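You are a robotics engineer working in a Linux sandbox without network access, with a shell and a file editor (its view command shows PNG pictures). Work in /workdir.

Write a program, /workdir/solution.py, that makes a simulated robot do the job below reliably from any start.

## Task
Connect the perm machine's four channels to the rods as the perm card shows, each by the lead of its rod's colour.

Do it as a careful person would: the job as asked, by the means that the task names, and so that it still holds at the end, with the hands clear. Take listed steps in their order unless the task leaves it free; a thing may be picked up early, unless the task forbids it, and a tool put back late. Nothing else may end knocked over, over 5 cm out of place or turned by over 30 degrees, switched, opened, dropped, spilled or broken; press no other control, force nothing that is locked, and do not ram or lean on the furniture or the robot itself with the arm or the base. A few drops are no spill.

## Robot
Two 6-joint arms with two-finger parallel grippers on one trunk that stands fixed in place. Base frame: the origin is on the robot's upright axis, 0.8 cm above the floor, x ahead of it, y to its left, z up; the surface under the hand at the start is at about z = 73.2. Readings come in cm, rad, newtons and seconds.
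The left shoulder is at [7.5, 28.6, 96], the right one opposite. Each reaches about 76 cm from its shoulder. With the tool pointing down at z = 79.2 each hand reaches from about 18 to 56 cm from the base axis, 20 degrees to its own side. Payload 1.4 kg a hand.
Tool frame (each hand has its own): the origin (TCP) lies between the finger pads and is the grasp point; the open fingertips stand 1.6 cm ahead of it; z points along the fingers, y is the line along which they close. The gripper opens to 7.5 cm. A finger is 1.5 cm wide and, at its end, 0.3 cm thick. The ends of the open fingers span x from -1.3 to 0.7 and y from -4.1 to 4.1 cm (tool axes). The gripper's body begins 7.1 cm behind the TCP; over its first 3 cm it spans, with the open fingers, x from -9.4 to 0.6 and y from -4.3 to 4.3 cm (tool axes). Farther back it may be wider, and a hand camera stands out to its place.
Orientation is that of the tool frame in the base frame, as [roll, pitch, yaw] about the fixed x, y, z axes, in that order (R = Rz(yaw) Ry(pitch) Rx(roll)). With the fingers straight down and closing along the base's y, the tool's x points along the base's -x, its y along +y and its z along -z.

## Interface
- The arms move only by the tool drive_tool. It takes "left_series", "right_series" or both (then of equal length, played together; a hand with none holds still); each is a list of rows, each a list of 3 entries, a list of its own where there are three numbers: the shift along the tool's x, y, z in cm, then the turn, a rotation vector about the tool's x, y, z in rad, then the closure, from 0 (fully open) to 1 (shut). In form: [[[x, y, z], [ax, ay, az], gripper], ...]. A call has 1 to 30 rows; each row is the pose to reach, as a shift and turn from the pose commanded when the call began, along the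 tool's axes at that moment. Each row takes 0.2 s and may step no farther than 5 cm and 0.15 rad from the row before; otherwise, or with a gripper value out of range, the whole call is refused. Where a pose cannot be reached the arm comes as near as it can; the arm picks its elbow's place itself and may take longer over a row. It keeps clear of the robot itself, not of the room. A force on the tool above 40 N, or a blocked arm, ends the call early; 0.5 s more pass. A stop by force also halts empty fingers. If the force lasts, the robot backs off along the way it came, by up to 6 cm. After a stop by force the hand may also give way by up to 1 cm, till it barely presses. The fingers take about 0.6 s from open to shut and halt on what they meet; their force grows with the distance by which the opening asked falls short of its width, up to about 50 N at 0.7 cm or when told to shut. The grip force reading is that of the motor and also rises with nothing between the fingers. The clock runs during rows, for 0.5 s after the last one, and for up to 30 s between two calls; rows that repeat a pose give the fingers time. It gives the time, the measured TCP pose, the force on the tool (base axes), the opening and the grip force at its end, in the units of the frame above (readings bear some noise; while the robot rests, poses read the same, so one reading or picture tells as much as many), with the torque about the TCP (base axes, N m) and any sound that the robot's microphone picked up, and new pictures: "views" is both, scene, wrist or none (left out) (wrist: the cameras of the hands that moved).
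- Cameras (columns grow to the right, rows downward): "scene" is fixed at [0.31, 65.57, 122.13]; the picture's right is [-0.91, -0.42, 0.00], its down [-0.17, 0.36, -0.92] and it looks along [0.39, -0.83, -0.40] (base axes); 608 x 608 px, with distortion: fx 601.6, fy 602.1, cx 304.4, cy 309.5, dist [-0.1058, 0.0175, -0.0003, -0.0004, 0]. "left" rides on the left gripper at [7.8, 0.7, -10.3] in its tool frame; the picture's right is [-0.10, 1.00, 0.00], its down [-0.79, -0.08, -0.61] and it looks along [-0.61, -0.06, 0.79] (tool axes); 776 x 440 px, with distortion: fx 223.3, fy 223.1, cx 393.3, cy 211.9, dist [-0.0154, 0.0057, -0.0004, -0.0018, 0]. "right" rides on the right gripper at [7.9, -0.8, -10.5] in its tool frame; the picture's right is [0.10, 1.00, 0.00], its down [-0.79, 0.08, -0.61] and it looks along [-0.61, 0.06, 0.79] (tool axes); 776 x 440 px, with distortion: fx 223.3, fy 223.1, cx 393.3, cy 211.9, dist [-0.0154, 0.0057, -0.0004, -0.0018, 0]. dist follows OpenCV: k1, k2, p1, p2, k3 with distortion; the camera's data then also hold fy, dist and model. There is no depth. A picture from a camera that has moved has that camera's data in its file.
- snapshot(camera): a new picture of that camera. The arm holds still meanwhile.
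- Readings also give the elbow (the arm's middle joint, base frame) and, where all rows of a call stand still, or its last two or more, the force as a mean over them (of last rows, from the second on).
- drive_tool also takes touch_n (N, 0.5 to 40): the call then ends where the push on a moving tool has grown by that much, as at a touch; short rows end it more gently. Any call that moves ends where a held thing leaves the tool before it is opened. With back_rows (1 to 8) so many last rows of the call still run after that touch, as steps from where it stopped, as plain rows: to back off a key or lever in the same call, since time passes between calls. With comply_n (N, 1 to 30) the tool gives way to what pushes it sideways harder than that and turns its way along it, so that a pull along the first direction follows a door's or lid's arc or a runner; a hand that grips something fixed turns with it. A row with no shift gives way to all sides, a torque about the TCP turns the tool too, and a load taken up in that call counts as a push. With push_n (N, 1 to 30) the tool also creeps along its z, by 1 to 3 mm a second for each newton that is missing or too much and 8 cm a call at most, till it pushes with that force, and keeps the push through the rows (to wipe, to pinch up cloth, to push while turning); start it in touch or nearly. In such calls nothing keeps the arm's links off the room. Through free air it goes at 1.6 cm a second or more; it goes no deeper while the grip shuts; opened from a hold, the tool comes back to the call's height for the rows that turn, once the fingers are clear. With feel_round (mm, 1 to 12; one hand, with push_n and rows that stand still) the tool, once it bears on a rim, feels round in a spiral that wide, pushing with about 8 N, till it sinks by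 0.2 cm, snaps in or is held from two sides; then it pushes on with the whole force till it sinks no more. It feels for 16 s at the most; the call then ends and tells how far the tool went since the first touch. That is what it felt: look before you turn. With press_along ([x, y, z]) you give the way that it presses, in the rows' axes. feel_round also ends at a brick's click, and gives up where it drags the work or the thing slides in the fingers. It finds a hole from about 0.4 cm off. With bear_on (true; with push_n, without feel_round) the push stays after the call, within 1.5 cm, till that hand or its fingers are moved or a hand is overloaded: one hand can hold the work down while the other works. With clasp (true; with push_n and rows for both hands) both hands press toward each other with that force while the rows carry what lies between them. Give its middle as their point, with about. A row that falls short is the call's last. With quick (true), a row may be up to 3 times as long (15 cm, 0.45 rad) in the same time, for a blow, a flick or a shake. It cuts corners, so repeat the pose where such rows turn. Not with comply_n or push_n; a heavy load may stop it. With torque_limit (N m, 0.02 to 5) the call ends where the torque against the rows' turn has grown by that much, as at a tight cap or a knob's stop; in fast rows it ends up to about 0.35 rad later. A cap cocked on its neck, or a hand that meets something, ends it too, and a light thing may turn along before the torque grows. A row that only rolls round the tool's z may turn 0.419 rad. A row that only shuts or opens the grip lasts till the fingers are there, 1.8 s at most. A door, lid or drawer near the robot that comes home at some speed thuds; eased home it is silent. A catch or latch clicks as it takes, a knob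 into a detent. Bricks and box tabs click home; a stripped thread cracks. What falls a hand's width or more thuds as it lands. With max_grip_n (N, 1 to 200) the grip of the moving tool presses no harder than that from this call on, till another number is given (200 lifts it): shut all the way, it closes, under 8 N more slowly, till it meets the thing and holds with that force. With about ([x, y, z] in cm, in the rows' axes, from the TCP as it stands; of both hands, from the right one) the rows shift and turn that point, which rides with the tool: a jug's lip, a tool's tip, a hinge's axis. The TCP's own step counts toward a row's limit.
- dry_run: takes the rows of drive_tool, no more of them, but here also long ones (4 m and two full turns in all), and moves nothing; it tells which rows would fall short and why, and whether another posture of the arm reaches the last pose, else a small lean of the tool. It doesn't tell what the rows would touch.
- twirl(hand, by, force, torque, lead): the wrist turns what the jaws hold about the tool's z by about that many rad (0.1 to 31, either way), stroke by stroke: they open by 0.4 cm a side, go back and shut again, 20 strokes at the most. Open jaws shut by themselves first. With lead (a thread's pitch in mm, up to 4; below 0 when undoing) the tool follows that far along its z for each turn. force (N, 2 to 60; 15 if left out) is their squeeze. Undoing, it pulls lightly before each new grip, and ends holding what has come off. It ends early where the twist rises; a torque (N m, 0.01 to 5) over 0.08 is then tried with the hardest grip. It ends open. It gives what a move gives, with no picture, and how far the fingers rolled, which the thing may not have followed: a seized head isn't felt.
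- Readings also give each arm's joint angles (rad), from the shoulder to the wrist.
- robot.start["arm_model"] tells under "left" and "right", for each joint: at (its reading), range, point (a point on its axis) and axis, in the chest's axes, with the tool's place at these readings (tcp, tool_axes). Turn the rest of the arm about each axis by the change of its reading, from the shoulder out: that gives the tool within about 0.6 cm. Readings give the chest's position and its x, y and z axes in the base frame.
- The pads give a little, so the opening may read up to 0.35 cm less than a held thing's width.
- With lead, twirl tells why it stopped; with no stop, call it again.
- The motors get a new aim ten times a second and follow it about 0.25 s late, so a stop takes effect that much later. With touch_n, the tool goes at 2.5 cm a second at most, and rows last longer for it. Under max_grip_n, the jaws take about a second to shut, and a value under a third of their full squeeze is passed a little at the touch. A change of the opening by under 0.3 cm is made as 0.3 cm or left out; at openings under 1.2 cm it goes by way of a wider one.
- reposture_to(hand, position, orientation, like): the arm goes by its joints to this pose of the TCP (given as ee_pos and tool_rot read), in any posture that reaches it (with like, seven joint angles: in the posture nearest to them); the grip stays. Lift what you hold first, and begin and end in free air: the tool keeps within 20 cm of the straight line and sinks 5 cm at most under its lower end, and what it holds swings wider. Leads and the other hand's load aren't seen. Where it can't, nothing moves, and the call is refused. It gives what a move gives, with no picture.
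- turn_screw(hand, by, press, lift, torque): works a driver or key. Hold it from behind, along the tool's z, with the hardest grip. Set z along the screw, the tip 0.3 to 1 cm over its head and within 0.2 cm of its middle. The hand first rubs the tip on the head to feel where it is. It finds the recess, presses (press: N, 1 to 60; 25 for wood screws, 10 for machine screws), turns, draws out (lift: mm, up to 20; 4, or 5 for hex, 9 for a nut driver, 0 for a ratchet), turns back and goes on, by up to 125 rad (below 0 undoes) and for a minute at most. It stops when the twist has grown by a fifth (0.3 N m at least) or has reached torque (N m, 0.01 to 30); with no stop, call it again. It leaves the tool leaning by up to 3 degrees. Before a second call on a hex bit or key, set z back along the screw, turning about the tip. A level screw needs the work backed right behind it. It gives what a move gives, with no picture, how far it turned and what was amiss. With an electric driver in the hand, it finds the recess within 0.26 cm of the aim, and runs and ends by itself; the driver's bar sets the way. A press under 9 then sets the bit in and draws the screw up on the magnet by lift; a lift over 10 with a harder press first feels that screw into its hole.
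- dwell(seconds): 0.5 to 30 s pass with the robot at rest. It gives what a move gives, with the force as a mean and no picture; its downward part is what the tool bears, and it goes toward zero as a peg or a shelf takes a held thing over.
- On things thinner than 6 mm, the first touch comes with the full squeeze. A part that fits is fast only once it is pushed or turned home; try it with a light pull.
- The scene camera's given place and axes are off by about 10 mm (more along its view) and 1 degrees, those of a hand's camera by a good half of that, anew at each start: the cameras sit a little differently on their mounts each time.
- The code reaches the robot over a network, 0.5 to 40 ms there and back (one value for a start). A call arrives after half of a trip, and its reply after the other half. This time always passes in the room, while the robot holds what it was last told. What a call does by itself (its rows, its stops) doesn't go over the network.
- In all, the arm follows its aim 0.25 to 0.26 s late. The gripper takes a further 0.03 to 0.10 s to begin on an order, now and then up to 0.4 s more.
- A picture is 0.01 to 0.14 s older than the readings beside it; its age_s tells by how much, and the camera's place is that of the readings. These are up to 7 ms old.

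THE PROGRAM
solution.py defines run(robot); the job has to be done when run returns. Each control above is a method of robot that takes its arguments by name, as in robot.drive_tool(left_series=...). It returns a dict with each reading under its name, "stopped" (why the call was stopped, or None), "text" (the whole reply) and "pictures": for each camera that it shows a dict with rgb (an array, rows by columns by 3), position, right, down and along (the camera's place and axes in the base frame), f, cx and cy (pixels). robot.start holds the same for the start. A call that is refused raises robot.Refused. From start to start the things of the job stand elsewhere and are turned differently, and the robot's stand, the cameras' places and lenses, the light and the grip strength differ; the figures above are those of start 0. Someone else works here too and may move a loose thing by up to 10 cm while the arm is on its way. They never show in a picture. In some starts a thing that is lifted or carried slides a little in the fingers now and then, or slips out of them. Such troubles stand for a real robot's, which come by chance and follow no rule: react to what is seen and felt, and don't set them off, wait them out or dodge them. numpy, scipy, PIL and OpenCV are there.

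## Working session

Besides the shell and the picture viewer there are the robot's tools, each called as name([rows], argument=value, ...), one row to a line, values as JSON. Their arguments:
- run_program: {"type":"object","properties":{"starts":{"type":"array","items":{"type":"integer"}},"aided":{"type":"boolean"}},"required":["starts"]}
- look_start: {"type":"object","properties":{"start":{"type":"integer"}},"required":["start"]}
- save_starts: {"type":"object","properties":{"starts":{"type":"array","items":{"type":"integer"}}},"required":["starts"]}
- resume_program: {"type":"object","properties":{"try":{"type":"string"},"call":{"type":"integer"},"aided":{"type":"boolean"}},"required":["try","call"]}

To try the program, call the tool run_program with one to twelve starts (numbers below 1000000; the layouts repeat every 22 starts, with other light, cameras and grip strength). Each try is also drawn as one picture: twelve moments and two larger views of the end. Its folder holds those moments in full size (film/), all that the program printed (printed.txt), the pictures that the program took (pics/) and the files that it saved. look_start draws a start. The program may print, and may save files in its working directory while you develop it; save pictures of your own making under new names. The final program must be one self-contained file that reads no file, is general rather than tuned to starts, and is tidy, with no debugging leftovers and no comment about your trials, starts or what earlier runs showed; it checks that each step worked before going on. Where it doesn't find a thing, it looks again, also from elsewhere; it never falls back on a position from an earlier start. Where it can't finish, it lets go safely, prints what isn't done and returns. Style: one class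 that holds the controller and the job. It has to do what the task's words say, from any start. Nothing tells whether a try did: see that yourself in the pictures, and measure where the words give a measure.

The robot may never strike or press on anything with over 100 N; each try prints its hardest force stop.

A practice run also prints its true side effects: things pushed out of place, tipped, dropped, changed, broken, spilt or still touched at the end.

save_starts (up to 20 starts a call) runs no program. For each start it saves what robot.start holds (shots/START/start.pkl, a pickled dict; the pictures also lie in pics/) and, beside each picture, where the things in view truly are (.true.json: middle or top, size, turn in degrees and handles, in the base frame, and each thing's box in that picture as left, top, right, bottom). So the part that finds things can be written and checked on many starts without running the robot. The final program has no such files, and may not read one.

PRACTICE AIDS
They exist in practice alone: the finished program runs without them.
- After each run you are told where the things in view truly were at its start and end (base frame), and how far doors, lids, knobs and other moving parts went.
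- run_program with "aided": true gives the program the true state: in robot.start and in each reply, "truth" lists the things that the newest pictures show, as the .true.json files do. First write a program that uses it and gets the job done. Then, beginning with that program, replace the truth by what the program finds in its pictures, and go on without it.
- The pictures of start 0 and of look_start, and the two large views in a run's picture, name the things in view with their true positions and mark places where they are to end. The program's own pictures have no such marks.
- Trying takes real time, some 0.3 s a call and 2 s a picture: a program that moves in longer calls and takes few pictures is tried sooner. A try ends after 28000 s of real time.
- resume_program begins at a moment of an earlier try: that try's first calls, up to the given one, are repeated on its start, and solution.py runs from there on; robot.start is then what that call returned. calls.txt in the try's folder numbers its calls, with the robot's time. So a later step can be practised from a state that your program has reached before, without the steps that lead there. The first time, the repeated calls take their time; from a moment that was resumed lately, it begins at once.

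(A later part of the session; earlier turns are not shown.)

```bash
cd /workdir; cat src/70_handle* src/80_job*
```

```text
    # ------------------------------------------------------------------ handling a plug

    def settle(self, hand, pose, back, tolerance):
        """Slide to a pose; where friction leaves the hand off it, draw back and aim off by as much."""
        aim = pose
        for again in (True, True, False):
            if not self.slide(hand, aim, 3.5):
                raise Trouble("the hand was stopped on its way")
            miss = self.hand_pose(hand)[0] - pose[0]
            self.note("settle", miss @ level(pose)[1])  #D
            if norm(miss) > 1.3:
                raise Trouble("something is in the hand's way")
            if not again or (abs(miss @ level(pose)[1]) < tolerance).all():
                return
            aim = shifted(aim, -.6 * np.clip(miss, -.5, .5))
            self.slide(hand, shifted(aim, back), hold=1, learn=False)

    def finger_place(self, shot, hold):
        """A shift of the hold that keeps the fingertips off the cords beside the plug."""
        lowest = min(place(hold, FINGER[[0, 2]]), key=lambda point: point[2])
        camera = compose(invert(unrolled(self.pose("plug"))), self.camera(shot))
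        cords = sum(shot.masks.values())
        body = np.int32(self.project(shot, self.camera(shot, "plug"), PLUG_BODY * 1.15).round())
        cv2.fillConvexPoly(cords, cv2.convexHull(body), 0)
        sweep = lattice(lowest[0] + np.linspace(-.4, .4, 5), (-1.5, -1.25, -1, 1, 1.25, 1.5), [-.45])
        blocked, along = min((sample(cords, self.project(shot, camera, sweep + [x, 0, 0])).mean() + .03 * abs(x), x)
                             for x in (0, -.4, .3))
        self.note("finger place", blocked, along)  #D
        return np.array([along, 0, 0]) if blocked < .04 else np.array([0, 0, .33])

    def hover(self, hand, plug, hold):
        """Bring the open hand over a plug and find the plug again from there."""
        self.colour = plug.colour
        self.arms[hand].closure = 1 - gape(hold) / FULL_OPENING
        for _ in range(3):
            if not self.travel(hand, shifted(compose(plug.pose, hold), 6 * UP)):
                raise Trouble("the hand didn't get over the plug")
            shot = self.observe(hand)
            if not self.accept(self.fit_plug(shot, plug.pose, np.arange(-3, 4) * .2, 2), .6):
                raise Trouble("the plug isn't where it was")
            before, plug.pose = plug.pose, unrolled(self.pose("plug"))
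            self.note("hover", plug.pose[0] - before[0], np.degrees(heading(plug.pose) - heading(before)))  #D
            if self.grasp_cost(hand, plug.pose, hold, plug, 0) == np.inf:
                break
            if before[1][:, 0] @ plug.pose[1][:, 0] > .97:
                return shot
        raise Trouble("the plug can't be taken as it lies")

    def pick(self, hand, plug, hold):
        """Take hold of a plug, looking at it again on the way down."""
        hold = shifted(hold, self.finger_place(self.hover(hand, plug, hold), hold))
        if not self.slide(hand, shifted(compose(plug.pose, hold), 2 * UP)):
            raise Trouble("the hand can't get down to the plug")
        self.loosen("plug", [.05, .05, .02, .02, .01, .01])
        result = self.fit(self.observe(hand), "plug", radii=WIDE_SEARCH)
        self.note("plug", result.count, result.match, result.surprise, getattr(result, "state", self.state)[SLOTS["plug"]])  #D
        if result.count and not self.accept(result, .5):
            raise Trouble("the plug doesn't show between the fingers")
        self.settle(hand, compose(unrolled(self.pose("plug")), hold), 1.6 * UP, (.3, .3, .16))
        self.take_hold(hand)

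    def take_hold(self, hand):
        """Shut the fingers on the plug between them."""
        self.set_opening(hand, 0, 5)
        self.note("width", self.opening(hand), self.reading[hand + "_finger_force"])  #D
        if abs(self.opening(hand) - HELD_OPENING) > .2:
            raise Trouble("the fingers didn't shut on the plug alone")
        origin, axes = compose(invert(self.hand_pose(hand)), self.pose("plug"))
        yaw = np.pi * (axes[1, 1] < 0)
        pitch = np.arctan2(-axes[2, 0], np.cos(yaw) * axes[0, 0])
        self.assume("held", [origin[0], 0, origin[2], yaw, pitch, 0], np.zeros(6))
        self.holding = hand

    def check_hold(self, shot, doubt=.01):
        """Measure how the plug lies in the fingers, as it may have slid."""
        if self.opening(shot.hand) < HELD_OPENING - .4:
            self.holding = None
            raise Trouble("the plug slipped out of the fingers")
        slot, axes = SLOTS["held"], self.pose("held")[1]
        values = self.state[slot] * [1, 1, 1, 0, 1, 0] + [0, 0, 0, np.pi * (axes[1, 1] < 0), 0, 0]
        for along, across, pitch, radii, match in ((doubt, doubt + .1, .04, (4, 3, 2, 2), .7),
                                                   (.2, .5, .15 if shot.backdrop else .06, WIDE_SEARCH, .6)):
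            self.assume("held", values, [0, 0, 0, .015, pitch, .015])
            self.covariance[slot, slot][:3, :3] = axes @ np.diag(np.square([along, .05, across])) @ axes.T
            result = self.fit(shot, "held", radii=radii)
            self.note("held" if pitch < .05 else "HELD again", result.count, result.match, result.surprise, getattr(result, "state", self.state)[slot], self.opening(shot.hand))  #D
            if self.accept(result, match, 16):
                return

    def carry(self, hand, pose):
        """Take the held plug somewhere; if its cord holds it back, haul in slack by going beyond."""
        arrived = self.travel(hand, pose)
        short = np.clip(pose[0] - self.hand_pose(hand)[0], [-9, -9, 0], [0, 9, 9])
        if arrived and norm(short[:2]) > 1.2:
            self.note("NOTE haul", short, self.reading[hand + "_force"])  #D
            self.slide(hand, shifted(pose, 2.5 * short / norm(short)), learn=False)
            arrived = self.slide(hand, pose, learn=False)
        if not arrived:
            raise Trouble("the plug didn't get to its place")

    def put_down(self, hand, spot):
        """Lay the held plug on the table and lift the hand off it."""
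        target = compose(spot, invert(self.pose("held")))
        lowest = place(target, self.hand_points(HELD_OPENING))[:, 2].min() - self.state[TABLE]
        target = shifted(target, max(.05, .15 - lowest) * UP)
        self.carry(hand, shifted(target, 2 * UP))
        self.slide(hand, target, 3.5)
        self.let_go(hand)

    def let_go(self, hand, back=0.):
        """Open the fingers and lift them off; toward the robot if the arm can't go straight up."""
        self.set_opening(hand, max(GRASP_OPENING, min(self.opening(hand) + .8, 5)))
        self.holding = None
        pose = self.hand_pose(hand)
        inward = -axes_of(self.bearing(hand, pose[0]))[:, 0]
        for shift in (level(pose)[1] @ [-back, 0, 4], 2 * inward + 4 * UP, 4 * inward + 3 * UP):
            if self.slide(hand, shifted(pose, shift), hold=0):
                return

    # ------------------------------------------------------------------ freeing a lead

    def heave(self, hand, pose, force):
        """Slide to a pose while the fingertips come to exert a force."""
        arm, motors = self.arms[hand], self.motors(hand)
        load = self.jacobian(hand, motors, FINGERTIP)[:3].T @ force / 100
        path = self.line(hand, motors, pose, 1) or [motors] * 4
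        loads, arm.load = np.linspace(arm.load, load, len(path) + 1)[1:], load
        return self.follow(hand, path, 3, False, loads / STIFFNESS)

    def ease_off(self, hand, command, rows):
        """End a push by going to a command that has none in it."""
        arm = self.arms[hand]
        arm.load = np.zeros(6)
        self.drive(hand, np.linspace(arm.command, command, rows + 1)[1:])

    def find_tipped(self, hand, unit, touched):
        """Find a unit that may be tipped, with the fingertips near a point of it; how far they have crept up."""
        shot, tips, yaw = self.look(hand), place(self.hand_pose(hand), FINGERTIP), heading(self.pose(unit))
        guesses, slips = [], np.arange(-2.4, 2.5, .2)
        for axes in (axes_of(yaw, pitch) for pitch in np.arange(0, .41, .05)):
            self.assume_pose(unit, (tips - axes @ touched, axes), PUSHED_SPREAD)
            shift, score = self.best_shift(shot, unit, lattice([0], slips, slips))
            guesses.append((score, shifted(self.pose(unit), axes @ shift)))
        guesses.sort(key=lambda guess: -guess[0])
        if not self.pursue(shot, unit, [pose for _, pose in guesses[:3]]):
            raise Trouble(f"the {unit} got away from the fingers")
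        return (place(invert(self.pose(unit)), tips) - touched)[2]

    def tip_up(self, hand, unit, lift):
        """Raise the front of a unit that the hand touches by tipping it on its back edge."""
        touch = compose(invert(self.pose(unit)), self.hand_pose(hand))
        way = axes_of(heading(self.pose(unit)), -.05 if unit == "machine" else -1.4)[:, 0]
        force, risen = 4., 0.
        for _ in range(24):
            if force > 24 or not self.heave(hand, shifted(compose(self.pose(unit), touch), .4 * way), force * way):
                break
            crept = self.find_tipped(hand, unit, place(touch, FINGERTIP))
            before, risen = risen, self.pose(unit)[0][2] - self.state[TABLE]
            self.note("heave", force, crept, self.state[SLOTS[unit]], self.reading[hand + "_force"], self.motors(hand)[2])  #D
            if risen > lift:
                return
            if crept > 1.8:
                break
            force += np.interp(risen - before, (.05, .4, 3), (1.2, 0, -5))
        raise Trouble(f"the {unit} can't be raised off it")

    def free_lead(self, step):
        """Draw the held lead out from under a unit while the other hand raises that."""
        hand, helper, pin = step.hand, OTHER[step.hand], step.pin
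        apart, shut = (4.5, 2.6) if pin.unit == "holder" else (0, 0)
        self.arms[helper].closure = 1 - apart / FULL_OPENING
        if not self.travel(helper, shifted(self.tipping_pose(helper, pin.unit), [-3, 0, 3])):
            raise Trouble(f"the other hand didn't get to the {pin.unit}")
        self.observe(helper)
        self.mark("at unit")  #D
        self.settle(helper, self.tipping_pose(helper, pin.unit), np.array([-1.5, 0, 1.5]), .6)
        self.set_opening(helper, shut)
        lowered = self.reach(helper, shifted(self.hand_pose(helper), [-1, 0, -1]), self.motors(helper), -.1)
        standing = self.state[SLOTS[pin.unit]] * [1, 1, 0, 1, 0, 0]
        try:
            if step.plug is pin.plug:
                self.tip_up(helper, pin.unit, .5)
                self.slide(hand, shifted(self.hand_pose(hand), [-pin.depth - 6, 0, -1]), 4, 0)
            else:
                self.tip_up(helper, pin.unit, min(1.9 / (1 - pin.depth / UNIT_DEPTH), 3))
            far = self.drawn_out(step)[0] + 6 * UP, step.spot[1]
            if not any(self.travel(hand, compose(pose, invert(self.pose("held"))))
                       for pose in (far, shifted(step.spot, 6 * UP))):
                raise Trouble(f"it didn't come out from under the {pin.unit}")
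            self.note("drawn", self.hand_pose(step.hand)[0], far[0], self.look(helper) and "")  #D
        finally:
            self.ease_off(helper, lowered, 24)
            self.assume(pin.unit, standing, STANDING_SPREAD)
            self.let_go(helper, 4)

    # ------------------------------------------------------------------ plugging in

    def pin_place(self, hand, socket):
        """Where the held plug's tip is from the mouth of a socket: depth, left and up."""
        tip = place(self.hand_pose(hand), place(self.pose("held"), PIN_TIP))
        return place(invert(self.pose(socket[0])), tip) - SOCKETS[socket[1]]

    def aim(self, socket, depth, aside=(0, 0)):
        plug = compose(self.socket_pose(socket, depth), (np.array([0, *aside]), np.eye(3)))
        return compose(plug, invert(self.pose("held")))

    def refind_unit(self, shot, unit):
        """Make sure of a unit that may have been moved."""
        if unit in shot.units:
            return True
        self.loosen(unit, [2, 2, .05, .1, .01, .01])
        return self.track_unit(shot, unit) or self.search_unit(shot, unit)

    def line_up(self, hand, socket, aside):
        """Bring the held plug's tip to just before a socket."""
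        if norm(self.pin_place(hand, socket)) > 4:
            self.carry(hand, shifted(self.aim(socket, -3.5), 2.5 * UP))
        lead = np.zeros(2)
        for number in range(12):
            shot = self.observe(hand)
            if not self.refind_unit(shot, socket[0]):
                raise Trouble(f"the {socket[0]} doesn't show")
            tip = self.pin_place(hand, socket)
            shot.backdrop = socket[0] if tip[0] > -2.6 and norm(tip[1:]) < .8 else None
            self.check_hold(shot)
            tip = self.pin_place(hand, socket)
            self.note("line up", tip)  #D
            miss = tip[1:] - aside
            if tip[0] > -1 and norm(miss) < .1 + .025 * number:
                return
            if tip[0] > -1:
                lead -= .4 * np.clip(miss, -.3, .3)
            if self.clearance(place(self.aim(socket, HOME_DEPTH), self.hand_points(HELD_OPENING))) < -.1:
                raise Trouble("the plug lies badly in the fingers")
            depth = -.55 if -2.6 < tip[0] < -1 and norm(miss) < .8 else -1.9
            move = self.travel if norm(tip) > 7 else self.slide
            if not move(hand, self.aim(socket, depth, aside + lead)):
                raise Trouble("the plug didn't get to its socket")
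        raise Trouble("the plug doesn't line up with its socket")

    def press(self, hand, socket, force, rock, rest, circle=0., rows=12):
        """Push the plug along its socket while rocking it about the pin, or circling with the tip."""
        arm, motors = self.arms[hand], self.motors(hand)
        depth = self.pin_place(hand, socket)[0]
        seat = self.socket_pose(socket, depth + .1 * np.sign(force))
        seat = np.array([*seat[0][:2], rest[0][2]]), axes_of(heading(seat) - heading(rest)) @ rest[1]
        pivot = PIN_TIP - [max(depth, 0) / 2, 0, 0]
        ramp = np.minimum(np.arange(1, rows + 1) / 5, 1)[:, None]
        loads, path = arm.load + ramp * (force * self.push_torques(hand, motors, socket) - arm.load), []
        for row, arm.load in enumerate(loads, 1):
            round_way = np.array([0, np.cos(row * np.pi / 3), np.sin(row * np.pi / 3)]) * min(1, (rows - row) / 3)
            lean = turn(np.radians(rock) * round_way)
            plug = compose(seat, (pivot - lean @ pivot + circle * round_way, lean))
            reached = self.reach(hand, compose(plug, invert(self.pose("held"))), motors, 0)
            motors = motors if reached is None else reached
            path.append(motors)
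        self.follow(hand, path, 1, False, loads / STIFFNESS)

    def gauge(self, hand, socket, before):
        """The pin's depth; the unit may have gone along with the hand since that was at `before`."""
        shot = self.look(hand)
        shot.backdrop = unit = socket[0]
        self.check_hold(shot)
        stood = self.pose(unit)
        moved = self.hand_pose(hand)[0] - before[0]
        mouth = place(stood, SOCKETS[socket[1]]) + moved * [1, 1, 0]
        guesses = [(mouth - axes @ SOCKETS[socket[1]], axes)
                   for axes in (axes_of(heading(stood) + yaw) for yaw in (0, .08, -.08))]
        self.pursue(shot, unit, [stood] + guesses)
        self.note("gauge", self.pin_place(hand, socket), "unit", self.state[SLOTS[unit]][:3], np.degrees(self.state[SLOTS[unit]][3:]), "F", self.reading[hand + "_force"])  #D
        return self.pin_place(hand, socket)[0]

    def shove(self, hand, socket, force, rock, rest):
        """Press, then measure the pin's depth."""
        before = self.hand_pose(hand)
        self.note("press", force)  #D
        self.press(hand, socket, force, rock, rest)
        return self.gauge(hand, socket, before)

    def enter(self, hand, socket, aside, rest):
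        """Feel the lined-up pin into its socket; True if it has gone in."""
        self.slide(hand, self.aim(socket, .35, aside), 1.5, 1, False)
        first = self.shove(hand, socket, 3, 1, rest)
        for circle in (.15, .3):
            self.press(hand, socket, 4, 1.5, rest, circle)
            if self.shove(hand, socket, 8, 2, rest) > min(first + .18, .55):
                return True
        return False

    def push_home(self, hand, socket, aside=None):
        """Work a plug in until it snaps. One that was lined up, with `aside`, is drawn out if it won't."""
        unit, arm, earlier = socket[0], self.arms[hand], len(self.sounds)
        rest, standing = self.socket_pose(socket, HOME_DEPTH), self.state[SLOTS[unit]].copy()
        try:
            depth = 0.
            for force, rock in PUSHES if aside is None or self.enter(hand, socket, aside, rest) else ():
                depth = self.shove(hand, socket, force, rock, rest)
                if self.sounds.rfind("snap", earlier) > self.sounds.rfind("pop", earlier):
                    self.press(hand, socket, min(force, 14), 1, rest, rows=6)
                    self.press(hand, socket, 0, 0, rest, rows=6)
                    return True
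                if depth < .25:
                    break
            self.press(hand, socket, 0, 0, rest, rows=6)
            for force in (3, 5, 7, 9, 11):
                if aside and depth > .3 and norm(self.socket_pose(socket, HOME_DEPTH)[0] - rest[0]) < 2.5:
                    depth = self.shove(hand, socket, -force, 2, rest)
            if depth > .3:
                raise Trouble("the plug sticks in its socket without a snap")
            return False
        finally:
            self.ease_off(hand, self.motors(hand) + arm.sag, 3)
            standing[[0, 1, 3]] = self.state[SLOTS[unit]][[0, 1, 3]]
            self.assume(unit, standing, STANDING_SPREAD)

    def plug_in(self, hand, socket):
        for aside in ((0, 0), (0, .2), (0, -.2)):
            self.line_up(hand, socket, aside)
            self.mark("lined up")  #D
            if self.push_home(hand, socket, aside):
                return
            self.slide(hand, self.aim(socket, -2), 3)
        raise Trouble("the plug didn't go home")

    # ------------------------------------------------------------------ the job

    def perform(self, step):
        """Take a step's plug and lay it on its spot, plug it in, or push it home where it sticks."""
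        hand, socket = step.hand, step.socket
        self.note("STEP", (step.plug.colour, hand, step.way), socket, step.cost, step.plug.pose[0], step.spot and (step.spot[0], round(np.degrees(heading(step.spot)))))  #D
        self.attempts.append((step, step.plug.pose[0]))
        if socket in self.seated:
            self.note("NOTE push again", self.seated[socket])  #D
            del self.seated[socket]
            self.pushed.append(socket)
            self.pick(hand, step.plug, grip(*DIRECT))
            if not self.push_home(hand, socket):
                raise Trouble("the plug has left its socket")
        else:
            self.pick(hand, step.plug, grip(*step.way))
            self.slide(hand, shifted(self.hand_pose(hand), 4 * UP), hold=3, learn=False)
            self.check_hold(self.observe(hand), .15)
            if step.spot and step.pin:
                self.free_lead(step)
            if step.spot:
                return self.put_down(hand, step.spot)
            self.plug_in(hand, socket)
        self.let_go(hand, 1.5)
        self.seated[socket] = HOME_DEPTH

    def recover(self, step):
        """After a step has failed, leave its plug in the socket or on the table and lift the hand clear."""
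        hand = step.hand
        if self.holding == hand and self.opening(hand) > HELD_OPENING - .4:
            tip = self.pin_place(hand, step.socket)
            if .3 < tip[0] < 3 and norm(tip[1:]) < 1:
                self.seated[step.socket] = tip[0]
            else:
                below = level(compose(self.hand_pose(hand), self.pose("held")))
                below[0][2] = self.state[TABLE] + PLUG_HALF[2]
                for spot in filter(None, (self.staging(step, below), below)):
                    with suppress(Trouble):
                        return self.put_down(hand, spot)
        self.let_go(hand)

    def next_step(self, troubled):
        """Look round, the more closely after trouble, and choose what to do; None if there is nothing."""
        if troubled or len(self.seated) == 8 or self.choose_push():
            self.inspect()
        step = self.choose_push()
        for least, most in ((4, 8) if troubled else (1, 2 if self.attempts else 8), (3, 8), (8, 8)):
            if step is None and len(self.seated) < 8:
                self.scan(least, most)
                step = self.choose()
        return step

    def wire(self):
        troubled = False
        for _ in range(30):
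            self.mark("step")  #D
            step = self.next_step(troubled)
            if step is None and (troubled or len(self.seated) == 8):
                return
            troubled = step is None
            try:
                if step:
                    self.perform(step)
            except Trouble as trouble:
                self.note("TROUBLE", trouble)  #D
                print(f"The {step.plug.colour} lead: {trouble}.")
                self.recover(step)
                troubled = True

    def report(self):
        if not self.card:
            print("Not done: no lead is connected.")
            return
        wanting = [socket for colour in self.card for socket in self.open_sockets(colour)]
        for socket in wanting:
            print(f"Not done: the {self.colour_of(socket)} lead isn't plugged into the {socket[0]}.")
        if self.doubtful():
            print("Not sure: a plug may not be quite home.")
        elif not wanting:
            print("Done: the four channels are connected to the rods as the card shows.")
        print("seated", len(self.seated), "steps", len(self.attempts), self.sounds.replace("snap", "s"), np.array(list(self.seated.values())))  #D

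    def work(self):
        try:
            self.survey()
            self.wire()
        except Trouble as trouble:
            print(f"Stopped: {trouble}.")
        self.finish()

    def finish(self):
        for hand in sorted(self.at_work):
            with suppress(Trouble):
                self.park(hand)
        self.report()


def run(robot):
    PermJob(robot).work()
```

```bash
cd /workdir; cat src/40_leads* src/50_survey*
```

```text
    def pursue(self, shot, unit, guesses):
        """Find a unit that a hand pushes; the first guess is where it stood, the second where it would be taken."""
        results = []
        for pose in guesses:
            self.assume_pose(unit, pose, PUSHED_SPREAD)
            results.append(self.fit(shot, unit, radii=WIDE_SEARCH))
            if results[-1].match > .85:
                break
        self.note("pursue", np.array([r.match for r in results]))  #D
        if self.accept(max(results, key=lambda result: result.match), .55):
            return True
        self.assume_pose(unit, guesses[1], PUSHED_SPREAD)
        return self.track_unit(shot, unit)

    def read_card(self, shot):
        """The colours of the dots in the card's four lines, from the top, if they all show."""
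        if "holder" not in self.known:
            return None
        y, z = np.meshgrid(np.arange(32, -32, -.2), np.arange(30, -4, -.2))
        pixels = self.project(shot, self.camera(shot, "holder"), np.stack([22 + .45 * z, y, z], -1))
        clear = sample(self.clear_view(shot, units=True), pixels)
        marks = []
        for colour in COLOURS:
            inked = np.uint8(sample(shot.masks[colour], pixels) * clear > .4)
            _, _, sizes, middles = cv2.connectedComponentsWithStats(cv2.erode(inked, np.ones((5, 5), np.uint8)))
            marks.append(middles[1:][np.argsort(-sizes[1:, 4])[:4]])
        for choice in itertools.product(*marks):
            order = np.argsort([middle[1] for middle in choice])
            steps = np.diff(np.array(choice)[order], axis=0)
            across, down = steps.mean(0)
            if 12 < down < 32 and abs(across) < .6 * down and norm(steps - steps.mean(0)).max() < .25 * down:
                return [COLOURS[i] for i in order]
        return None

    # ------------------------------------------------------------------ leads

    def thickness(self, shot, points):
        """How deep, in cm, points lie in a patch of the current colour; below 0 where they don't show."""
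        camera = self.camera(shot)
        pixels = self.project(shot, camera, points)
        depth = (points - camera[0]) @ camera[1][:, 2]
        bridge = cv2.getStructuringElement(cv2.MORPH_ELLIPSE, (9, 9))
        mask = cv2.morphologyEx(np.uint8(shot.masks[self.colour]), cv2.MORPH_CLOSE, bridge)
        inside = np.maximum(sample(cv2.distanceTransform(mask, cv2.DIST_L2, 5), pixels) - .4, 0)
        steep = (camera[0] - points)[..., 2] > .25 * norm(camera[0] - points)
        shown = (sample(self.clear_view(shot, units=True), pixels) > .5) & steep & (depth > 0)
        return np.where(shown, inside * depth / shot.focal[0], -1)

    def spot_plugs(self, shot, colours):
        """The patches in a shot that may be plugs; those that aren't plainly lying ones have no quality."""
        points = TABLE_GRID + (self.state[TABLE] + PLUG_HALF[2]) * UP
        plugs = []
        for self.colour in colours:
            thickness = self.thickness(shot, points)
            labels, count = ndimage.label(thickness > .42)
            for label in range(1, min(count, 15) + 1):
                blob = labels == label
                if .5 < thickness[blob].max() < 1.9:
                    pose, quality = self.measure_plug(shot, np.average(points[blob], 0, thickness[blob] - .4))
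                    plugs.append(SimpleNamespace(colour=self.colour, pose=pose, quality=quality, shot=shot))
        return plugs

    def fit_plug(self, shot, pose, turns, radius):
        """Fit a plug near a pose, starting from the best of these turns about the upright."""
        raised = pose[0][2] > self.state[TABLE] + PLUG_HALF[2] + .4
        spread = RAISED_SPREAD if raised else LYING_SPREAD
        guesses, near = [], np.arange(-radius, radius + .01, .2)
        for axes in (axes_of(yaw) @ pose[1] for yaw in turns):
            self.assume_pose("plug", (pose[0], axes), spread)
            shift, score = self.best_shift(shot, "plug", lattice(near, near, [0]) @ axes, 2)
            guesses.append((score, (pose[0] + axes @ shift, axes)))
        self.assume_pose("plug", max(guesses, key=lambda guess: guess[0])[1], spread)
        return self.fit(shot, "plug", radii=(3, 3, 2, 2))

    def measure_plug(self, shot, middle):
        """The pose of a lying plug whose body shows about here, and how well it shows."""
        nothing = (middle, np.eye(3)), 0.
        if self.fit_plug(shot, nothing[0], np.arange(12) * np.pi / 12, .8).match < .4:
            return nothing
        middle, axes = self.pose("plug")
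        ends = [self.cord_end(shot, (middle, axes @ axes_of(half))) for half in (0, np.pi)]
        result = self.fit_plug(shot, (middle, axes), np.pi * np.argmax(ends) + np.array([-.2, 0, .2]), .4)
        if result.match < .72 or result.surprise > 25 or max(ends) < .6:
            return nothing
        camera = self.camera(shot, "plug", result.state)
        axis = self.project(shot, camera, lattice(np.linspace(-3, 3, 9), [0], [0]))
        filled = self.filled(shot, camera)
        if sample(self.clear_view(shot), axis).min() < .5 or filled < .35:
            return nothing
        quality = result.match * filled * min(1, .3 + abs(ends[0] - ends[1])) / norm(camera[0])
        return level(self.pose("plug", result.state)), quality

    def filled(self, shot, camera):
        """How much of a plug's body has its colour, for a camera in the plug's frame."""
        body = lattice(np.linspace(-1, 1, 6), (-.4, 0, .4), (-.4, 0, .4))
        return sample(shot.masks[self.colour], self.project(shot, camera, body)).mean()

    def cord_end(self, shot, pose):
        """How much the back of a plug in this pose looks like a dark boot with a cord."""
        camera = compose(invert(pose), self.camera(shot))
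        boot = self.project(shot, camera, lattice((-1.9, -2.1, -2.3), (-.15, 0, .15), [.1]))
        body = self.project(shot, camera, lattice((-.8, 0, .8), [0], [0]))
        dark = 1 - sample(shot.rgb, boot).max(1).mean() / (sample(shot.rgb, body).max(1).mean() + 1)
        cord = self.project(shot, camera, lattice((-2.8, -3.2, -3.6), np.linspace(-.4, .4, 7), [-.1]))
        return np.clip(dark, -.2, .6) * 2 + sample(shot.masks[self.colour], cord).reshape(3, -1).max(1).mean()

    def cross_check(self, plug, shots):
        """Follow the line of sight to a plug in the other shots: it may be none, or hang over a cord."""
        self.colour = plug.colour
        sight = self.camera(plug.shot)[0] - plug.pose[0]
        line = plug.pose[0] + np.arange(0, 6, .15)[:, None] * sight / sight[2]
        thickness = np.array([self.thickness(shot, line) for shot in shots])
        votes = np.where(thickness < 0, 0, np.minimum(thickness, .8) - .25).sum(0)
        best = votes.argmax()
        witnesses = [shot for shot, row in zip(shots, thickness) if row[best] > .3]
        if plug.quality and votes[0] > max(0, votes[best] - .12 * len(witnesses)):
            return
        plug.quality = 0.
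        known = any(old.colour == plug.colour and norm(old.pose[0] - line[best]) < 2 for old in self.loose)
        if len(witnesses) > 1 and votes[best] > .5 and not known:
            witnesses.sort(key=lambda shot: norm(self.camera(shot)[0] - line[best]))
            plug.pose, plug.quality = self.measure_raised_plug(witnesses[:4], line[best])
            self.note("NOTE raised", plug.colour, plug.pose[0], np.degrees(Rotation.from_matrix(plug.pose[1]).as_euler("ZYX")), plug.quality * 100, len(witnesses))  #D

    def measure_raised_plug(self, shots, middle):
        """The pose of a plug in any attitude whose body several shots show here, and how well it shows."""
        def score(axes):
            self.assume_pose("plug", (middle, axes), RAISED_SPREAD)
            return sum(self.best_shift(shot, "plug", lattice(*[(-.3, 0, .3)] * 3), 2)[1]
                       + .2 * self.cord_end(shot, (middle, axes)) for shot in shots)

        attitudes = lattice(np.arange(16) * np.pi / 8, (-.4, 0, .4, .8, 1.2))
        self.assume_pose("plug", (middle, max((axes_of(*angles) for angles in attitudes), key=score)), RAISED_SPREAD)
        saved, matches = (self.state.copy(), self.covariance.copy()), []
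        for shot in shots * 2:
            self.loosen("plug", [.1, .1, .1, .03, .03, .03])
            result = self.fit(shot, "plug", radii=(4, 3, 2))
            matches.append(result.match * self.accept(result, .45))
        pose, match = unrolled(self.pose("plug")), np.sort(matches[len(shots):])[-2]
        self.state, self.covariance = saved
        return pose, match / 100 * (match > .6)

    # ------------------------------------------------------------------ looking round

    def observe(self, hand):
        """Take a picture and bring the units' poses up to date with it."""
        shot = self.look(hand)
        shot.units = [unit for unit in UNITS if self.track_unit(shot, unit)]
        return shot

    def view(self, hand, frame, x, y, z, yaw, tilt):
        """Observe from a place given in a frame, with angles in degrees; None if the hand can't get there."""
        pose = compose(frame, (np.array([x, y, z]), axes_of(*np.radians([yaw, -tilt]))))
        return self.observe(hand) if self.travel(hand, pose) else None

    def survey(self):
        """Find the units, read the card, and learn each arm's errors from several views."""
        table = self.state[TABLE] * UP, np.eye(3)
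        for hand, own in zip(SIDE, UNITS):
            side, calibrated = SIDE[hand], False
            for x, y, z, tilt in ((31, 14, 17, 28), (31, 2, 17, 35), (31, 28, 17, 35), (30, 8, 22, 40)):
                shot = self.view(hand, table, x, side * y, z, 0, tilt)
                if shot:
                    calibrated = calibrated or self.calibrate_mount(shot)
                    seen = [unit for unit in UNITS if unit in shot.units or self.search_unit(shot, unit)]
                    if calibrated and own in seen:
                        break
            else:
                raise Trouble(f"the {hand} camera didn't find the {own}")
            self.arms[hand].closure = 1 - GRASP_OPENING / FULL_OPENING
            for x, y, z, yaw, tilt in ((-11, 0, 15, 0, 40), (-12, 9, 12, -25, 30), (-6, 0, 8, 0, 45),
                                       (-13, -9, 14, 30, 38), (-12, -12, 10, 60, 40), (-15, -4, 14, 0, 12)):
                shot = self.view(hand, self.pose(own), x, side * y, z, side * yaw, tilt)
                if shot:
                    for unit in set(UNITS) - self.known:
                        self.search_unit(shot, unit)
                    self.card = self.card or self.read_card(shot)
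        for y, yaw in ((-10, -15), (8, 25), (-14, 0), (14, 15)):
            shot = not self.card and self.view("right", self.pose("holder"), -8, y, 16, yaw, 50)
            if shot:
                self.card = self.read_card(shot)
        if not self.card:
            raise Trouble("the card couldn't be read")

    def bench(self):
        """The point on the table between the two units' fronts."""
        return (self.pose("machine")[0] + self.pose("holder")[0]) / 2

    def scan(self, least, most):
        """Look over the table from `least` to `most` places, until the loose plugs are found."""
        first = min(self.at_work, default="left")
        other = OTHER[first]
        frame = self.bench() * [.5, 1, 1] + [9, 0, 0], np.eye(3)
        views = [(first, 0, 8, 15, 0, 8), (first, 0, -6, 13, -25, 22), (first, 11, 4, 15, -15, 12),
                 (first, 0, 26, 14, 15, 10), (first, 14, 33, 16, -25, 15), (other, 0, 20, 14, 0, 8),
                 (other, 14, 33, 16, -25, 15), (other, 6, 2, 14, -30, 15)]
        wanted = [colour for colour in COLOURS if self.open_sockets(colour)]
        shots, sightings, covered = [], [], np.zeros(TABLE_GRID.shape[:2], bool)
        self.loose = []
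        for number, (hand, x, y, z, yaw, tilt) in enumerate(views[:most], 1):
            shot = self.view(hand, frame, x, y * SIDE[hand], z, yaw * SIDE[hand], tilt)
            if shot:
                shots.append(shot)
                sightings += self.spot_plugs(shot, wanted)
                pixels = self.project(shot, self.camera(shot), TABLE_GRID + (self.state[TABLE] + .3) * UP)
                covered |= sample(sum(shot.masks.values()) * self.clear_view(shot, units=True), pixels) > .4
            if number >= least:
                self.gather(sightings, shots)
                if all(len(self.ends(colour)) == len(self.open_sockets(colour)) for colour in wanted):
                    break
        self.table_points += [plug.pose[0] for plug in self.loose if plug.quality > .01]
        self.cords = cv2.distanceTransform(np.uint8(~covered), cv2.DIST_L2, 5) * CELL
        self.note("scan", len(shots), " ".join(f"{p.colour[0]}({p.pose[0][0]:.1f},{p.pose[0][1]:.1f},{np.degrees(heading(p.pose)):.0f})" for p in self.loose), shot and shot.units)  #D

    def gather(self, sightings, shots):
        """List the loose plugs, each by its best sighting."""
        self.loose = []
        for sighting in sorted(sightings, key=lambda plug: -plug.quality):
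            plug = SimpleNamespace(**vars(sighting))
            if len(shots) > 2:
                self.cross_check(plug, shots)
            del plug.shot
            if plug.quality and all(old.colour != plug.colour or norm(old.pose[0] - plug.pose[0]) > 3
                                    for old in self.loose):
                self.loose.append(plug)

    def room(self, points):
        """How far points on the table lie from the nearest lead."""
        return sample(self.cords, (points[..., :2] - TABLE_GRID[0, 0, :2]) / CELL)

    def on_table(self, points):
        """How far points lie within the part of the table's top where things have been seen to rest."""
        borne = np.vstack(self.table_points + [place(self.pose(unit), self.unit_box(unit)) for unit in UNITS])
        edges = ConvexHull(np.vstack([borne[:, :2] + beside for beside in ((0, 0), (3, 15), (3, -15))])).equations
        return -(points[:, :2] @ edges[:, :2].T + edges[:, 2]).max(1)

    def before_units(self, points):
        """How far points lie before the front of the nearer unit."""
        machine, holder = (place(invert(self.pose(unit)), points) for unit in UNITS)
        return -np.where(norm(machine) < norm(holder), machine[..., 0], holder[..., 0])

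    def plug_depth(self, shot, socket):
        """How deep the pin of the right plug is in a socket; None if a shot doesn't show it there."""
        self.colour = self.colour_of(socket)
        seat, spread = self.socket_pose(socket, HOME_DEPTH), [.4, .1, .05, .03, .03, .2]
        self.assume_pose("plug", seat, spread)
        shift = self.best_shift(shot, "plug", lattice(np.arange(-1.1, .45, .1), [0], [0]), 2)[0]
        self.assume_pose("plug", shifted(seat, seat[1] @ shift), spread)
        result = self.fit(shot, "plug", radii=(3, 2, 2))
        filled = self.filled(shot, self.camera(shot, "plug"))
        self.note("depth", socket, result.count, result.match, filled, shift[0], place(invert(seat), self.pose("plug", getattr(result, "state", None))[0]))  #D
        if result.match < .45 or filled < .4:
            return None
        return HOME_DEPTH + place(invert(seat), self.pose("plug", result.state)[0])[0]

    def inspect(self):
        """See where the units stand, which sockets hold their plugs, and how deep."""
        for own, unit in zip(SIDE, UNITS):
            sockets, depths, looks = [(unit, index) for index in range(4)], {}, 0
            first = min(self.at_work, default=own)
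            for hand, *view in ((first, -2, 0, 15, -15 * SIDE[first] * (first != own), 30), (own, -2, 3, 15, 0, 30),
                                (own, -4, -6, 15, 25, 25), (own, -5, 6, 15, -25, 25), (own, -15, -4, 14, 0, 25)):
                shot = self.view(hand, level(self.pose(unit)), *view)
                if shot and self.refind_unit(shot, unit):
                    looks += 1
                    found = {socket: self.plug_depth(shot, socket) for socket in sockets if socket not in depths}
                    depths.update({socket: depth for socket, depth in found.items() if depth is not None})
                    if all(socket in depths for socket in sockets if socket in self.seated):
                        break
            if not looks:
                raise Trouble(f"the {unit} can't be found again")
            for socket in sockets * (looks > 1):
                self.seated.pop(socket, None)
            self.seated.update(depths)
```

```bash
cd /workdir; cat src/20_filter* src/30_pictures*; cat dev/ed.py dev/mk.py
```

```text
    # ------------------------------------------------------------------ the filter

    def assume(self, name, values, spread):
        slot = SLOTS[name]
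        self.state[slot] = values
        self.covariance[slot] = 0
        self.covariance[:, slot] = 0
        self.loosen(name, spread)

    def loosen(self, name, spread):
        self.covariance[SLOTS[name], SLOTS[name]] += np.diag(np.square(spread))

    def assume_pose(self, name, pose, spread):
        origin = pose[0] - (0 if name == "held" else self.state[TABLE] * UP)
        self.assume(name, np.r_[origin, Rotation.from_matrix(pose[1]).as_euler("ZYX")], spread)

    def pose(self, name, state=None):
        """A thing's pose in the base frame; that of the held plug in the hand frame."""
        state = self.state if state is None else state
        values = state[SLOTS[name]]
        return values[:3] + (0 if name == "held" else state[TABLE] * UP), axes_of(*values[3:])

    def camera(self, shot, frame=None, state=None):
        """The pose of a shot's camera in a thing's frame, the hand's, or the base frame."""
        state = self.state if state is None else state
        mount = state[SLOTS["mount", shot.hand]]
        pose = compose(self.arms[shot.hand].camera, (mount[:3], turn(mount[3:])))
        if frame not in ("hand", "held"):
            pose = compose(self.links(shot.hand, shot.angles + self.joint_error(shot.hand, state))[0], pose)
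        return pose if frame in (None, "hand") else compose(invert(self.pose(frame, state)), pose)

    def sensitivity(self, shot, frame, state):
        """How the camera shifts and turns in that frame with each entry of the state."""
        origin, axes = self.camera(shot, frame, state)
        slopes = np.zeros((6, len(state)))
        names = [("mount", shot.hand)] + [frame] * (frame != "hand")
        if frame not in ("hand", "held"):
            names.append(("offset", shot.hand))
        for i in np.r_[(TABLE, *(SLOTS[name] for name in names))]:
            moved = self.camera(shot, frame, state + 1e-5 * (np.arange(len(state)) == i))
            spin = moved[1] @ axes.T
            slopes[:, i] = np.r_[moved[0] - origin, spin[2, 1], spin[0, 2], spin[1, 0]] / 1e-5
        slopes[:, SLOTS["play", shot.hand]] = slopes[:, SLOTS["offset", shot.hand]]
        return slopes

    def correct(self, shot, frame, state, points, normals, offsets, weights):
        """One Kalman step on how far model points lie off in the picture, along their normals."""
        camera = self.camera(shot, frame, state)
        here = self.project(shot, camera, points)
        pull = np.stack([((self.project(shot, camera, points + 1e-3 * way) - here) * normals).sum(1) / 1e-3
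                         for way in np.eye(3)], 1)
        rows = -np.c_[pull, np.cross(points - camera[0], pull)]
        slopes = self.sensitivity(shot, frame, state)
        information = rows.T @ (rows * weights[:, None]) @ slopes
        spread = self.covariance @ slopes.T
        gain = spread @ np.linalg.inv(np.eye(6) + information @ spread)
        covariance = self.covariance - gain @ information @ self.covariance
        change = gain @ (rows.T @ (weights * offsets) + information @ (state - self.state))
        moved = slopes @ change
        surprise = moved @ np.linalg.solve(slopes @ spread + 1e-10 * np.eye(6), moved)
        return self.state + change, (covariance + covariance.T) / 2, surprise

    def explain(self, shot, frame, points, pixels):
        """The likeliest state that puts points of a thing near these pixels."""
        guess = self.state
        for _ in range(4):
            miss = pixels - self.project(shot, self.camera(shot, frame, guess), points)
            guess = self.correct(shot, frame, guess, np.repeat(points, 2, 0), np.tile(np.eye(2), (len(points), 1)),
                                 miss.ravel(), np.full(miss.size, .3))[0]
        return guess

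    def fit(self, shot, frame, state=None, radii=(5, 4, 3, 2, 2)):
        """Fit a thing's outlines to a shot's edges; nothing is kept until the fit is accepted."""
        state = self.state if state is None else state
        result = SimpleNamespace(match=0., surprise=0., count=0)
        for radius in radii:
            camera = self.camera(shot, frame, state)
            points, normals, tones, noise = self.outlines(shot, frame, state)
            if len(points) < 12:
                return SimpleNamespace(match=0., surprise=0., count=0)
            offsets, found = self.find_edges(shot, self.project(shot, camera, points), normals, tones, radius)
            weights = found / (1 + (offsets / (.45 * radius)) ** 2) ** 2 / noise ** 2
            state, covariance, surprise = self.correct(shot, frame, state, points, normals, offsets, weights)
            result = SimpleNamespace(state=state, covariance=covariance, surprise=surprise, count=len(points),
                                     match=np.mean(found & (abs(offsets) < np.maximum(1, 1.3 * noise))))
        return result

    def accept(self, result, match=.65, surprise=40):
        if result.match < match or result.surprise > surprise:
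            return False
        self.state, self.covariance = result.state, result.covariance
        return True

    # ------------------------------------------------------------------ pictures

    def look(self, hand):
        """A new picture, white-balanced on the grey gripper."""
        picture = self.robot.snapshot(camera=hand)["pictures"][hand]
        motors = self.motors(hand)
        shot = SimpleNamespace(
            hand=hand, angles=motors + self.droop(hand, motors), opening=self.opening(hand),
            rgb=np.asarray(picture["rgb"], np.float32), holding=self.holding == hand, backdrop=None,
            focal=np.array([picture["f"], picture.get("fy", picture["f"])]),
            centre=np.array([picture["cx"], picture["cy"]]), dist=np.array(picture.get("dist", np.zeros(5))))
        housing = lattice([-.6], np.linspace(-2.5, 2.5, 30), np.linspace(6.5, 8, 10))
        grey = self.arms[hand].grey
        grey += sample(shot.rgb, self.project(shot, self.camera(shot, "hand"), housing)).mean(0)
        shot.rgb = shot.rgb * np.clip(grey.mean() / grey, .75, 1.35).astype(np.float32)
        shot.smooth = cv2.GaussianBlur(shot.rgb, (0, 0), 1.2)
        shot.masks = self.colour_masks(cv2.GaussianBlur(shot.rgb, (0, 0), .6))
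        return shot

    @staticmethod
    def project(shot, camera, points):
        seen = (points - camera[0]) @ camera[1]
        depth = np.maximum(seen[..., 2], .3)
        x, y = seen[..., 0] / depth, seen[..., 1] / depth
        k1, k2, p1, p2, k3 = shot.dist
        square = np.minimum(x * x + y * y, 6)
        gain = 1 + square * (k1 + square * (k2 + square * k3)) + np.clip(2 * (p1 * y + p2 * x), -.1, .1)
        return np.stack([x * gain + p2 * square, y * gain + p1 * square], -1) * shot.focal + shot.centre

    @staticmethod
    def colour_masks(rgb):
        hue, strength, value = np.moveaxis(cv2.cvtColor(rgb, cv2.COLOR_RGB2HSV), -1, 0)
        masks = {"red": (strength > .52) & ((hue < 14) | (hue > 335)),
                 "yellow": (strength > .58) & (hue > 30) & (hue < 66),
                 "green": (strength > .33) & (hue > 85) & (hue < 165),
                 "blue": (strength > .42) & (hue > 200) & (hue < 245)}
        return {colour: np.float32(mask & (value > 28)) for colour, mask in masks.items()}

    def clear_view(self, shot, frame=None, state=None, units=False):
        """Where the view of a thing isn't blocked by the hand, by plugs or by the units."""
        solids = []
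        if frame != "hand":
            camera, half = self.camera(shot, "hand", state), shot.opening / 2
            wide = max(4.5, half + 2.3)
            solids += [(camera, lattice((-.7, 1.2), (-wide, wide), (5.2, 6))),
                       (camera, lattice((0, 6), (-4.5, 4.5), (6, 12)))]
            if frame != "held":
                finger = np.vstack([FINGER_EDGE, [(7, 0, 5.4), (-.6, 0, 5.4), (-.6, 0, 1)]]) + [0, half, 0]
                solids += [(camera, finger[part] * [1, side, 1]) for side in (1, -1)
                           for part in ([0, 1, 2, 6, 7, 8, 9], [2, 3, 4, 5, 6, 9])]
        if frame not in ("hand", "plug", "held"):
            cameras = [self.camera(shot, "held", state)] * shot.holding
            cameras += [compose(invert(self.seat(index)), self.camera(shot, unit, state))
                        for unit, index in self.seated]
            solids += [(camera, part) for camera in cameras for part in (PLUG_BODY, PLUG_BOOT)]
        if units:
            solids += [(self.camera(shot, unit, state), self.unit_box(unit)) for unit in self.known]
        clear = np.ones(shot.rgb.shape[:2], np.uint8)
        for camera, points in solids:
            points = points[(points - camera[0]) @ camera[1][:, 2] > .5]
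            if len(points) > 2:
                cv2.fillConvexPoly(clear, cv2.convexHull(np.int32(self.project(shot, camera, points).round())), 0)
        return cv2.erode(clear, np.ones((5, 5), np.uint8)).astype(np.float32)

    @staticmethod
    def seat(index, gap=0.):
        """The pose, in its unit, of a plug that lacks `gap` of being home."""
        return SOCKETS[index] - [PLUG_HALF[0] + gap, 0, 0], np.eye(3)

    @staticmethod
    def unit_box(unit):
        return lattice((0, UNIT_DEPTH), (-UNIT_WIDTH / 2, UNIT_WIDTH / 2), (0, UNIT_HEIGHT[unit]))

    def solids(self, shot, frame, camera):
        """A thing's parts as (points, tone inside, error of an edge in pixels, test for edges that count).

        Glossy faces lose their colour at a grazing angle, so of a part seen end on only the near end counts.
        """
        def end_on(point):
            return (point - camera[0])[0] > .9 * norm(point - camera[0])

        if frame == "machine":
            return ([(disc(socket, RING_RADIUS), TONES["light"], .6, None) for socket in SOCKETS]
                    + [(lattice([0], *panel), TONES["dark"], .8, None) for panel in (BAND, DISPLAY)])
        if frame == "holder":
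            return [(CAP + socket, TONES[colour], 1., (lambda x, y, z: x < .2) if end_on(socket) else None)
                    for socket, colour in zip(SOCKETS, self.rods)]
        tone = TONES[self.colour]
        if camera[0][0] > -.7 * norm(camera[0]):
            return [(PLUG_BODY, tone, .9, None)]
        reach = -.9 if end_on(0) else 2
        parts = [(PLUG_BODY, tone, .9, lambda x, y, z: (x < reach) & ((z > -.4) | (abs(y) > .4))),
                 (PLUG_BOOT[:32], np.subtract(TONES["dark"], tone), .9, lambda x, y, z: z > -.1)]
        if frame == "held" and shot.backdrop and end_on(0):
            tone = TONES["light"] if shot.backdrop == "holder" else tone
            parts.append((PLUG_BODY, tone, .7, lambda x, y, z: (x > 0) & (z > .5) & (abs(y) < .45)))
        return parts

    def shapes(self, shot, frame, camera):
        """The same, with each part's points cut down to the corners of its outline."""
        if frame == "hand":
            edge = FINGER_EDGE + [0, shot.opening / 2, 0]
            return [(corners, TONES["dark"], 1.2, None) for corners in (edge[::-1], edge * [1, -1, 1])]
        shapes = []
        for points, *rest in self.solids(shot, frame, camera):
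            rim = cv2.convexHull(np.float32(self.project(shot, camera, points)), returnPoints=False).ravel()
            shapes.append((points[np.r_[rim, rim[0]]], *rest))
        return shapes

    def outlines(self, shot, frame, state):
        """The visible points of those outlines, with their outward normals, tones and errors."""
        camera = self.camera(shot, frame, state)
        rows = []
        for corners, tone, noise, counts in self.shapes(shot, frame, camera):
            run = np.r_[0, np.cumsum(norm(np.diff(self.project(shot, camera, corners), axis=0)))]
            stops = np.linspace(1, run[-1] - 1, int(np.clip(run[-1] / 2, 16, 150)))
            before, points, after = (np.stack([np.interp(stops + step, run, c) for c in corners.T], 1)
                                     for step in (-.7, 0, .7))
            along = self.project(shot, camera, after) - self.project(shot, camera, before)
            normals = along[:, ::-1] * [1, -1] / (norm(along)[:, None] + 1e-9)
            part = np.c_[points, normals, np.tile([*tone, noise], (len(points), 1))]
            rows.append(part[counts(*points.T)] if counts else part)
        rows = np.vstack(rows)
        pixels = self.project(shot, camera, rows[:, :3])
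        visible = sample(self.clear_view(shot, frame, state), pixels) > .99
        for colour in COLOURS:
            if frame == "machine" or frame == "plug" and colour != self.colour:
                visible &= sample(shot.masks[colour], pixels - rows[:, 3:5]) < .3
        rows = rows[visible]
        return rows[:, :3], rows[:, 3:5], rows[:, 5:8], rows[:, 8]

    @staticmethod
    def find_edges(shot, pixels, normals, tones, radius):
        """How far along each normal the tone drops most steeply, and whether it drops at all."""
        steps = np.arange(-radius - 2, radius + 2.1, .5)
        profiles = sample(shot.rgb, pixels[:, None] + steps[:, None] * normals[:, None])
        drops = -2 * ndimage.gaussian_filter1d((profiles * tones[:, None]).sum(2), 1.6, order=1, mode="nearest")
        peaks = (drops == ndimage.maximum_filter1d(drops, 3)) & (abs(steps) <= radius + .5)
        scores = peaks * drops * np.exp(-.5 * (steps / radius) ** 2)
        best = np.clip(scores.argmax(1), 1, len(steps) - 2)
        before, top, after = (drops[np.arange(len(best)), best + step] for step in (-1, 0, 1))
        offsets = steps[best] + .25 * (before - after) / np.minimum(before - 2 * top + after, -1e-6)
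        found = (scores.max(1) > 0) & (top > max(2., .2 * np.median(top)))
        return np.where(found, offsets, 0), found

    def best_shift(self, shot, frame, shifts, gap=2.5):
        """The shift of a thing, in its own frame, that puts its outlines on the most contrast, and its score."""
        points, normals, tones, _ = self.outlines(shot, frame, self.state)
        if len(points) < 8:
            return np.zeros(3), 0.
        few = slice(None, None, len(points) // 60 + 1)
        pixels = self.project(shot, self.camera(shot, frame), points[few] + shifts[:, None])
        step = sample(shot.smooth, pixels - gap * normals[few]) - sample(shot.smooth, pixels + gap * normals[few])
        scores = np.tanh((step * tones[few]).sum(2) / 50).mean(1)
        return shifts[scores.argmax()], scores.max()

    def calibrate_mount(self, shot):
        """Find how the camera sits on the hand from the open fingers."""
        lens = self.arms[shot.hand].camera[1]
        across = np.arange(-1.6, 1.61, .2)
        shift = self.best_shift(shot, "hand", lattice(across, across, np.arange(-3, 3.1, .3)) @ lens.T, 3)[0]
        guess = self.state.copy()
        guess[SLOTS["mount", shot.hand]][:3] -= shift @ lens
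        return self.accept(self.fit(shot, "hand", guess), .8)

    # ------------------------------------------------------------------ machine, holder and card

    @staticmethod
    def front_pattern(unit, scale):
        """What a unit's front looks like, and the unit's points at the pattern's corners."""
        top = 11.45 if unit == "machine" else 6.65
        y, z = np.meshgrid(np.arange(10.3, -10.31, -1 / scale), np.arange(top, 1.05, -1 / scale))
        aside = abs(y[..., None] - SOCKETS[:, 1]).min(-1)
        radius = np.hypot(aside, z - SOCKETS[0, 2])
        pattern = 1. * (radius < CAP_RADIUS)
        if unit == "machine":
            pattern = np.ones_like(y)
            for (ys, zs), shade in ((BAND, .45), (DISPLAY, .15), (((0, 9.8), (7.75, 10.95)), .8)):
                pattern[(y > ys[0]) & (y < ys[1]) & (z > zs[0]) & (z < zs[1])] = shade
            pattern[(aside < .4) & (z > 4.85) & (z < 6.35)] = .7
            pattern[radius < RING_RADIUS] = .9
        corners = lattice([0], y[0, [0, -1]], z[[0, -1], 0])
        return cv2.GaussianBlur(pattern.astype(np.float32), (0, 0), .6), corners

    def search_unit(self, shot, unit):
        """Find a unit anywhere before the robot by the pattern of its front."""
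        scale = 2.5
        pattern, corners = self.front_pattern(unit, scale)
        image = shot.rgb.mean(2) / 128 if unit == "machine" else sum(shot.masks.values())
        image = cv2.GaussianBlur(image, (0, 0), 1)
        camera = self.camera(shot)
        y, z = np.meshgrid(np.arange(42, -42, -1 / scale), np.arange(19, -8, -1 / scale))
        spots = np.int32(lattice((0, pattern.shape[1] - 1), (0, pattern.shape[0] - 1)))
        grain = np.float32(np.indices(y.shape).sum(0) % 2 * .1)  # keeps blank areas from correlating
        hits = []
        for distance, yaw, roll in lattice(15 * 1.06 ** np.arange(22), np.arange(-2, 3) * .24, np.arange(-2, 3) * .06):
            middle = np.array([camera[0][0] + distance, camera[0][1], self.state[TABLE]])
            plane = place((middle, axes_of(yaw, 0, roll)), np.stack([0 * y, y, z], -1))
            scores = cv2.matchTemplate(sample(image, self.project(shot, camera, plane)) + grain, pattern,
                                       cv2.TM_CCOEFF_NORMED)
            row, column = np.unravel_index(scores.argmax(), scores.shape)
            hits.append((scores[row, column], yaw, plane[row + spots[:, 1], column + spots[:, 0]]))
        saved = self.state.copy(), self.covariance.copy(), self.rods
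        for _, yaw, spanned in sorted(hits, key=lambda hit: -hit[0])[:6]:
            self.assume(unit, [*spanned.mean(0)[:2], .02, yaw, 0, 0], [8, 8, .1, .3, .012, .01])
            guess = self.explain(shot, unit, corners, self.project(shot, camera, spanned))
            if unit == "holder" and saved[2] is None:
                caps = self.project(shot, self.camera(shot, unit, guess), np.array([disc(s, 1) for s in SOCKETS]))
                shares = np.array([sample(shot.masks[colour], caps).mean(1) for colour in COLOURS])
                self.rods = [COLOURS[i] for i in shares.argmax(0)]
                if len(set(self.rods)) < 4:
                    continue
            result = self.fit(shot, unit, guess, WIDE_SEARCH)
            if result.count > 60 and self.accept(result, .75):
                self.known.add(unit)
                return True
        self.state, self.covariance, self.rods = saved
        return False

    def track_unit(self, shot, unit):
        """Refine a unit's pose, if it shows where it is thought to be or near there."""
        if unit not in self.known:
            return False
        result = self.fit(shot, unit)
        if result.count < 40:
            return False
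        if self.accept(result, .8):
            return True
        across = np.arange(-4.2, 4.3, .3)
        shift = self.best_shift(shot, unit, lattice(np.arange(-3, 3.1), across, across))[0]
        corners = self.front_pattern(unit, 1)[1]
        guess = self.explain(shot, unit, corners, self.project(shot, self.camera(shot, unit), corners + shift))
        result = self.fit(shot, unit, guess, WIDE_SEARCH)
        return result.count >= 40 and self.accept(result, .68)

import glob
def rep(old,new,count=1):
    hits=[f for f in sorted(glob.glob('/workdir/src/[0-9]*.py')) if old in open(f).read()]
    assert len(hits)==1 or (count==0 and hits),('files',hits,old[:60])
    for f in hits:
        s=open(f).read()
        assert count==0 or s.count(old)==count,(s.count(old),old[:60])
        open(f,'w').write(s.replace(old,new))
def method(name,text):
    import re
    hits=[f for f in sorted(glob.glob('/workdir/src/[0-9]*.py')) if f'    def {name}(' in open(f).read()]
    assert len(hits)==1,(name,hits)
    s=open(hits[0]).read()
    m=re.search(r'(    @staticmethod\n)?    def '+name+r'\(.*?\n(?=    def |    @|    # ---|\Z)',s,re.S)
    open(hits[0],'w').write(s[:m.start()]+(text.strip('\n')+'\n\n' if text.strip() else '')+s[m.end():])
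"""mk.py final | mk.py EXP [rundir call]"""
import sys,glob,pickle,zlib,base64
src=''.join(open(f).read() for f in sorted(glob.glob('/workdir/src/[0-9]*.py')))
if sys.argv[1]=='final':
    out=''.join(l for l in src.splitlines(True) if not l.rstrip().endswith('#D'))
else:
    saved=None
    if len(sys.argv)>2:
        log=pickle.load(open(f'/workdir/runs/{sys.argv[2]}/log.pkl','rb'))
        saved=base64.b64encode(zlib.compress(pickle.dumps([e for e in log if e[0]=='mark' and e[1]==int(sys.argv[3])][-1][2])))
    exp='def experiment(job):\n    job.work()\n' if sys.argv[1]=='dev' else open(f'/workdir/dev/{sys.argv[1]}.py').read()
    out=src+open('/workdir/dev/wrap.py').read()+f'\n\nSAVED={saved!r}\n'+exp
compile(out,'s','exec'); open('/workdir/solution.py','w').write(out); print(len(out.splitlines()),'lines')
```

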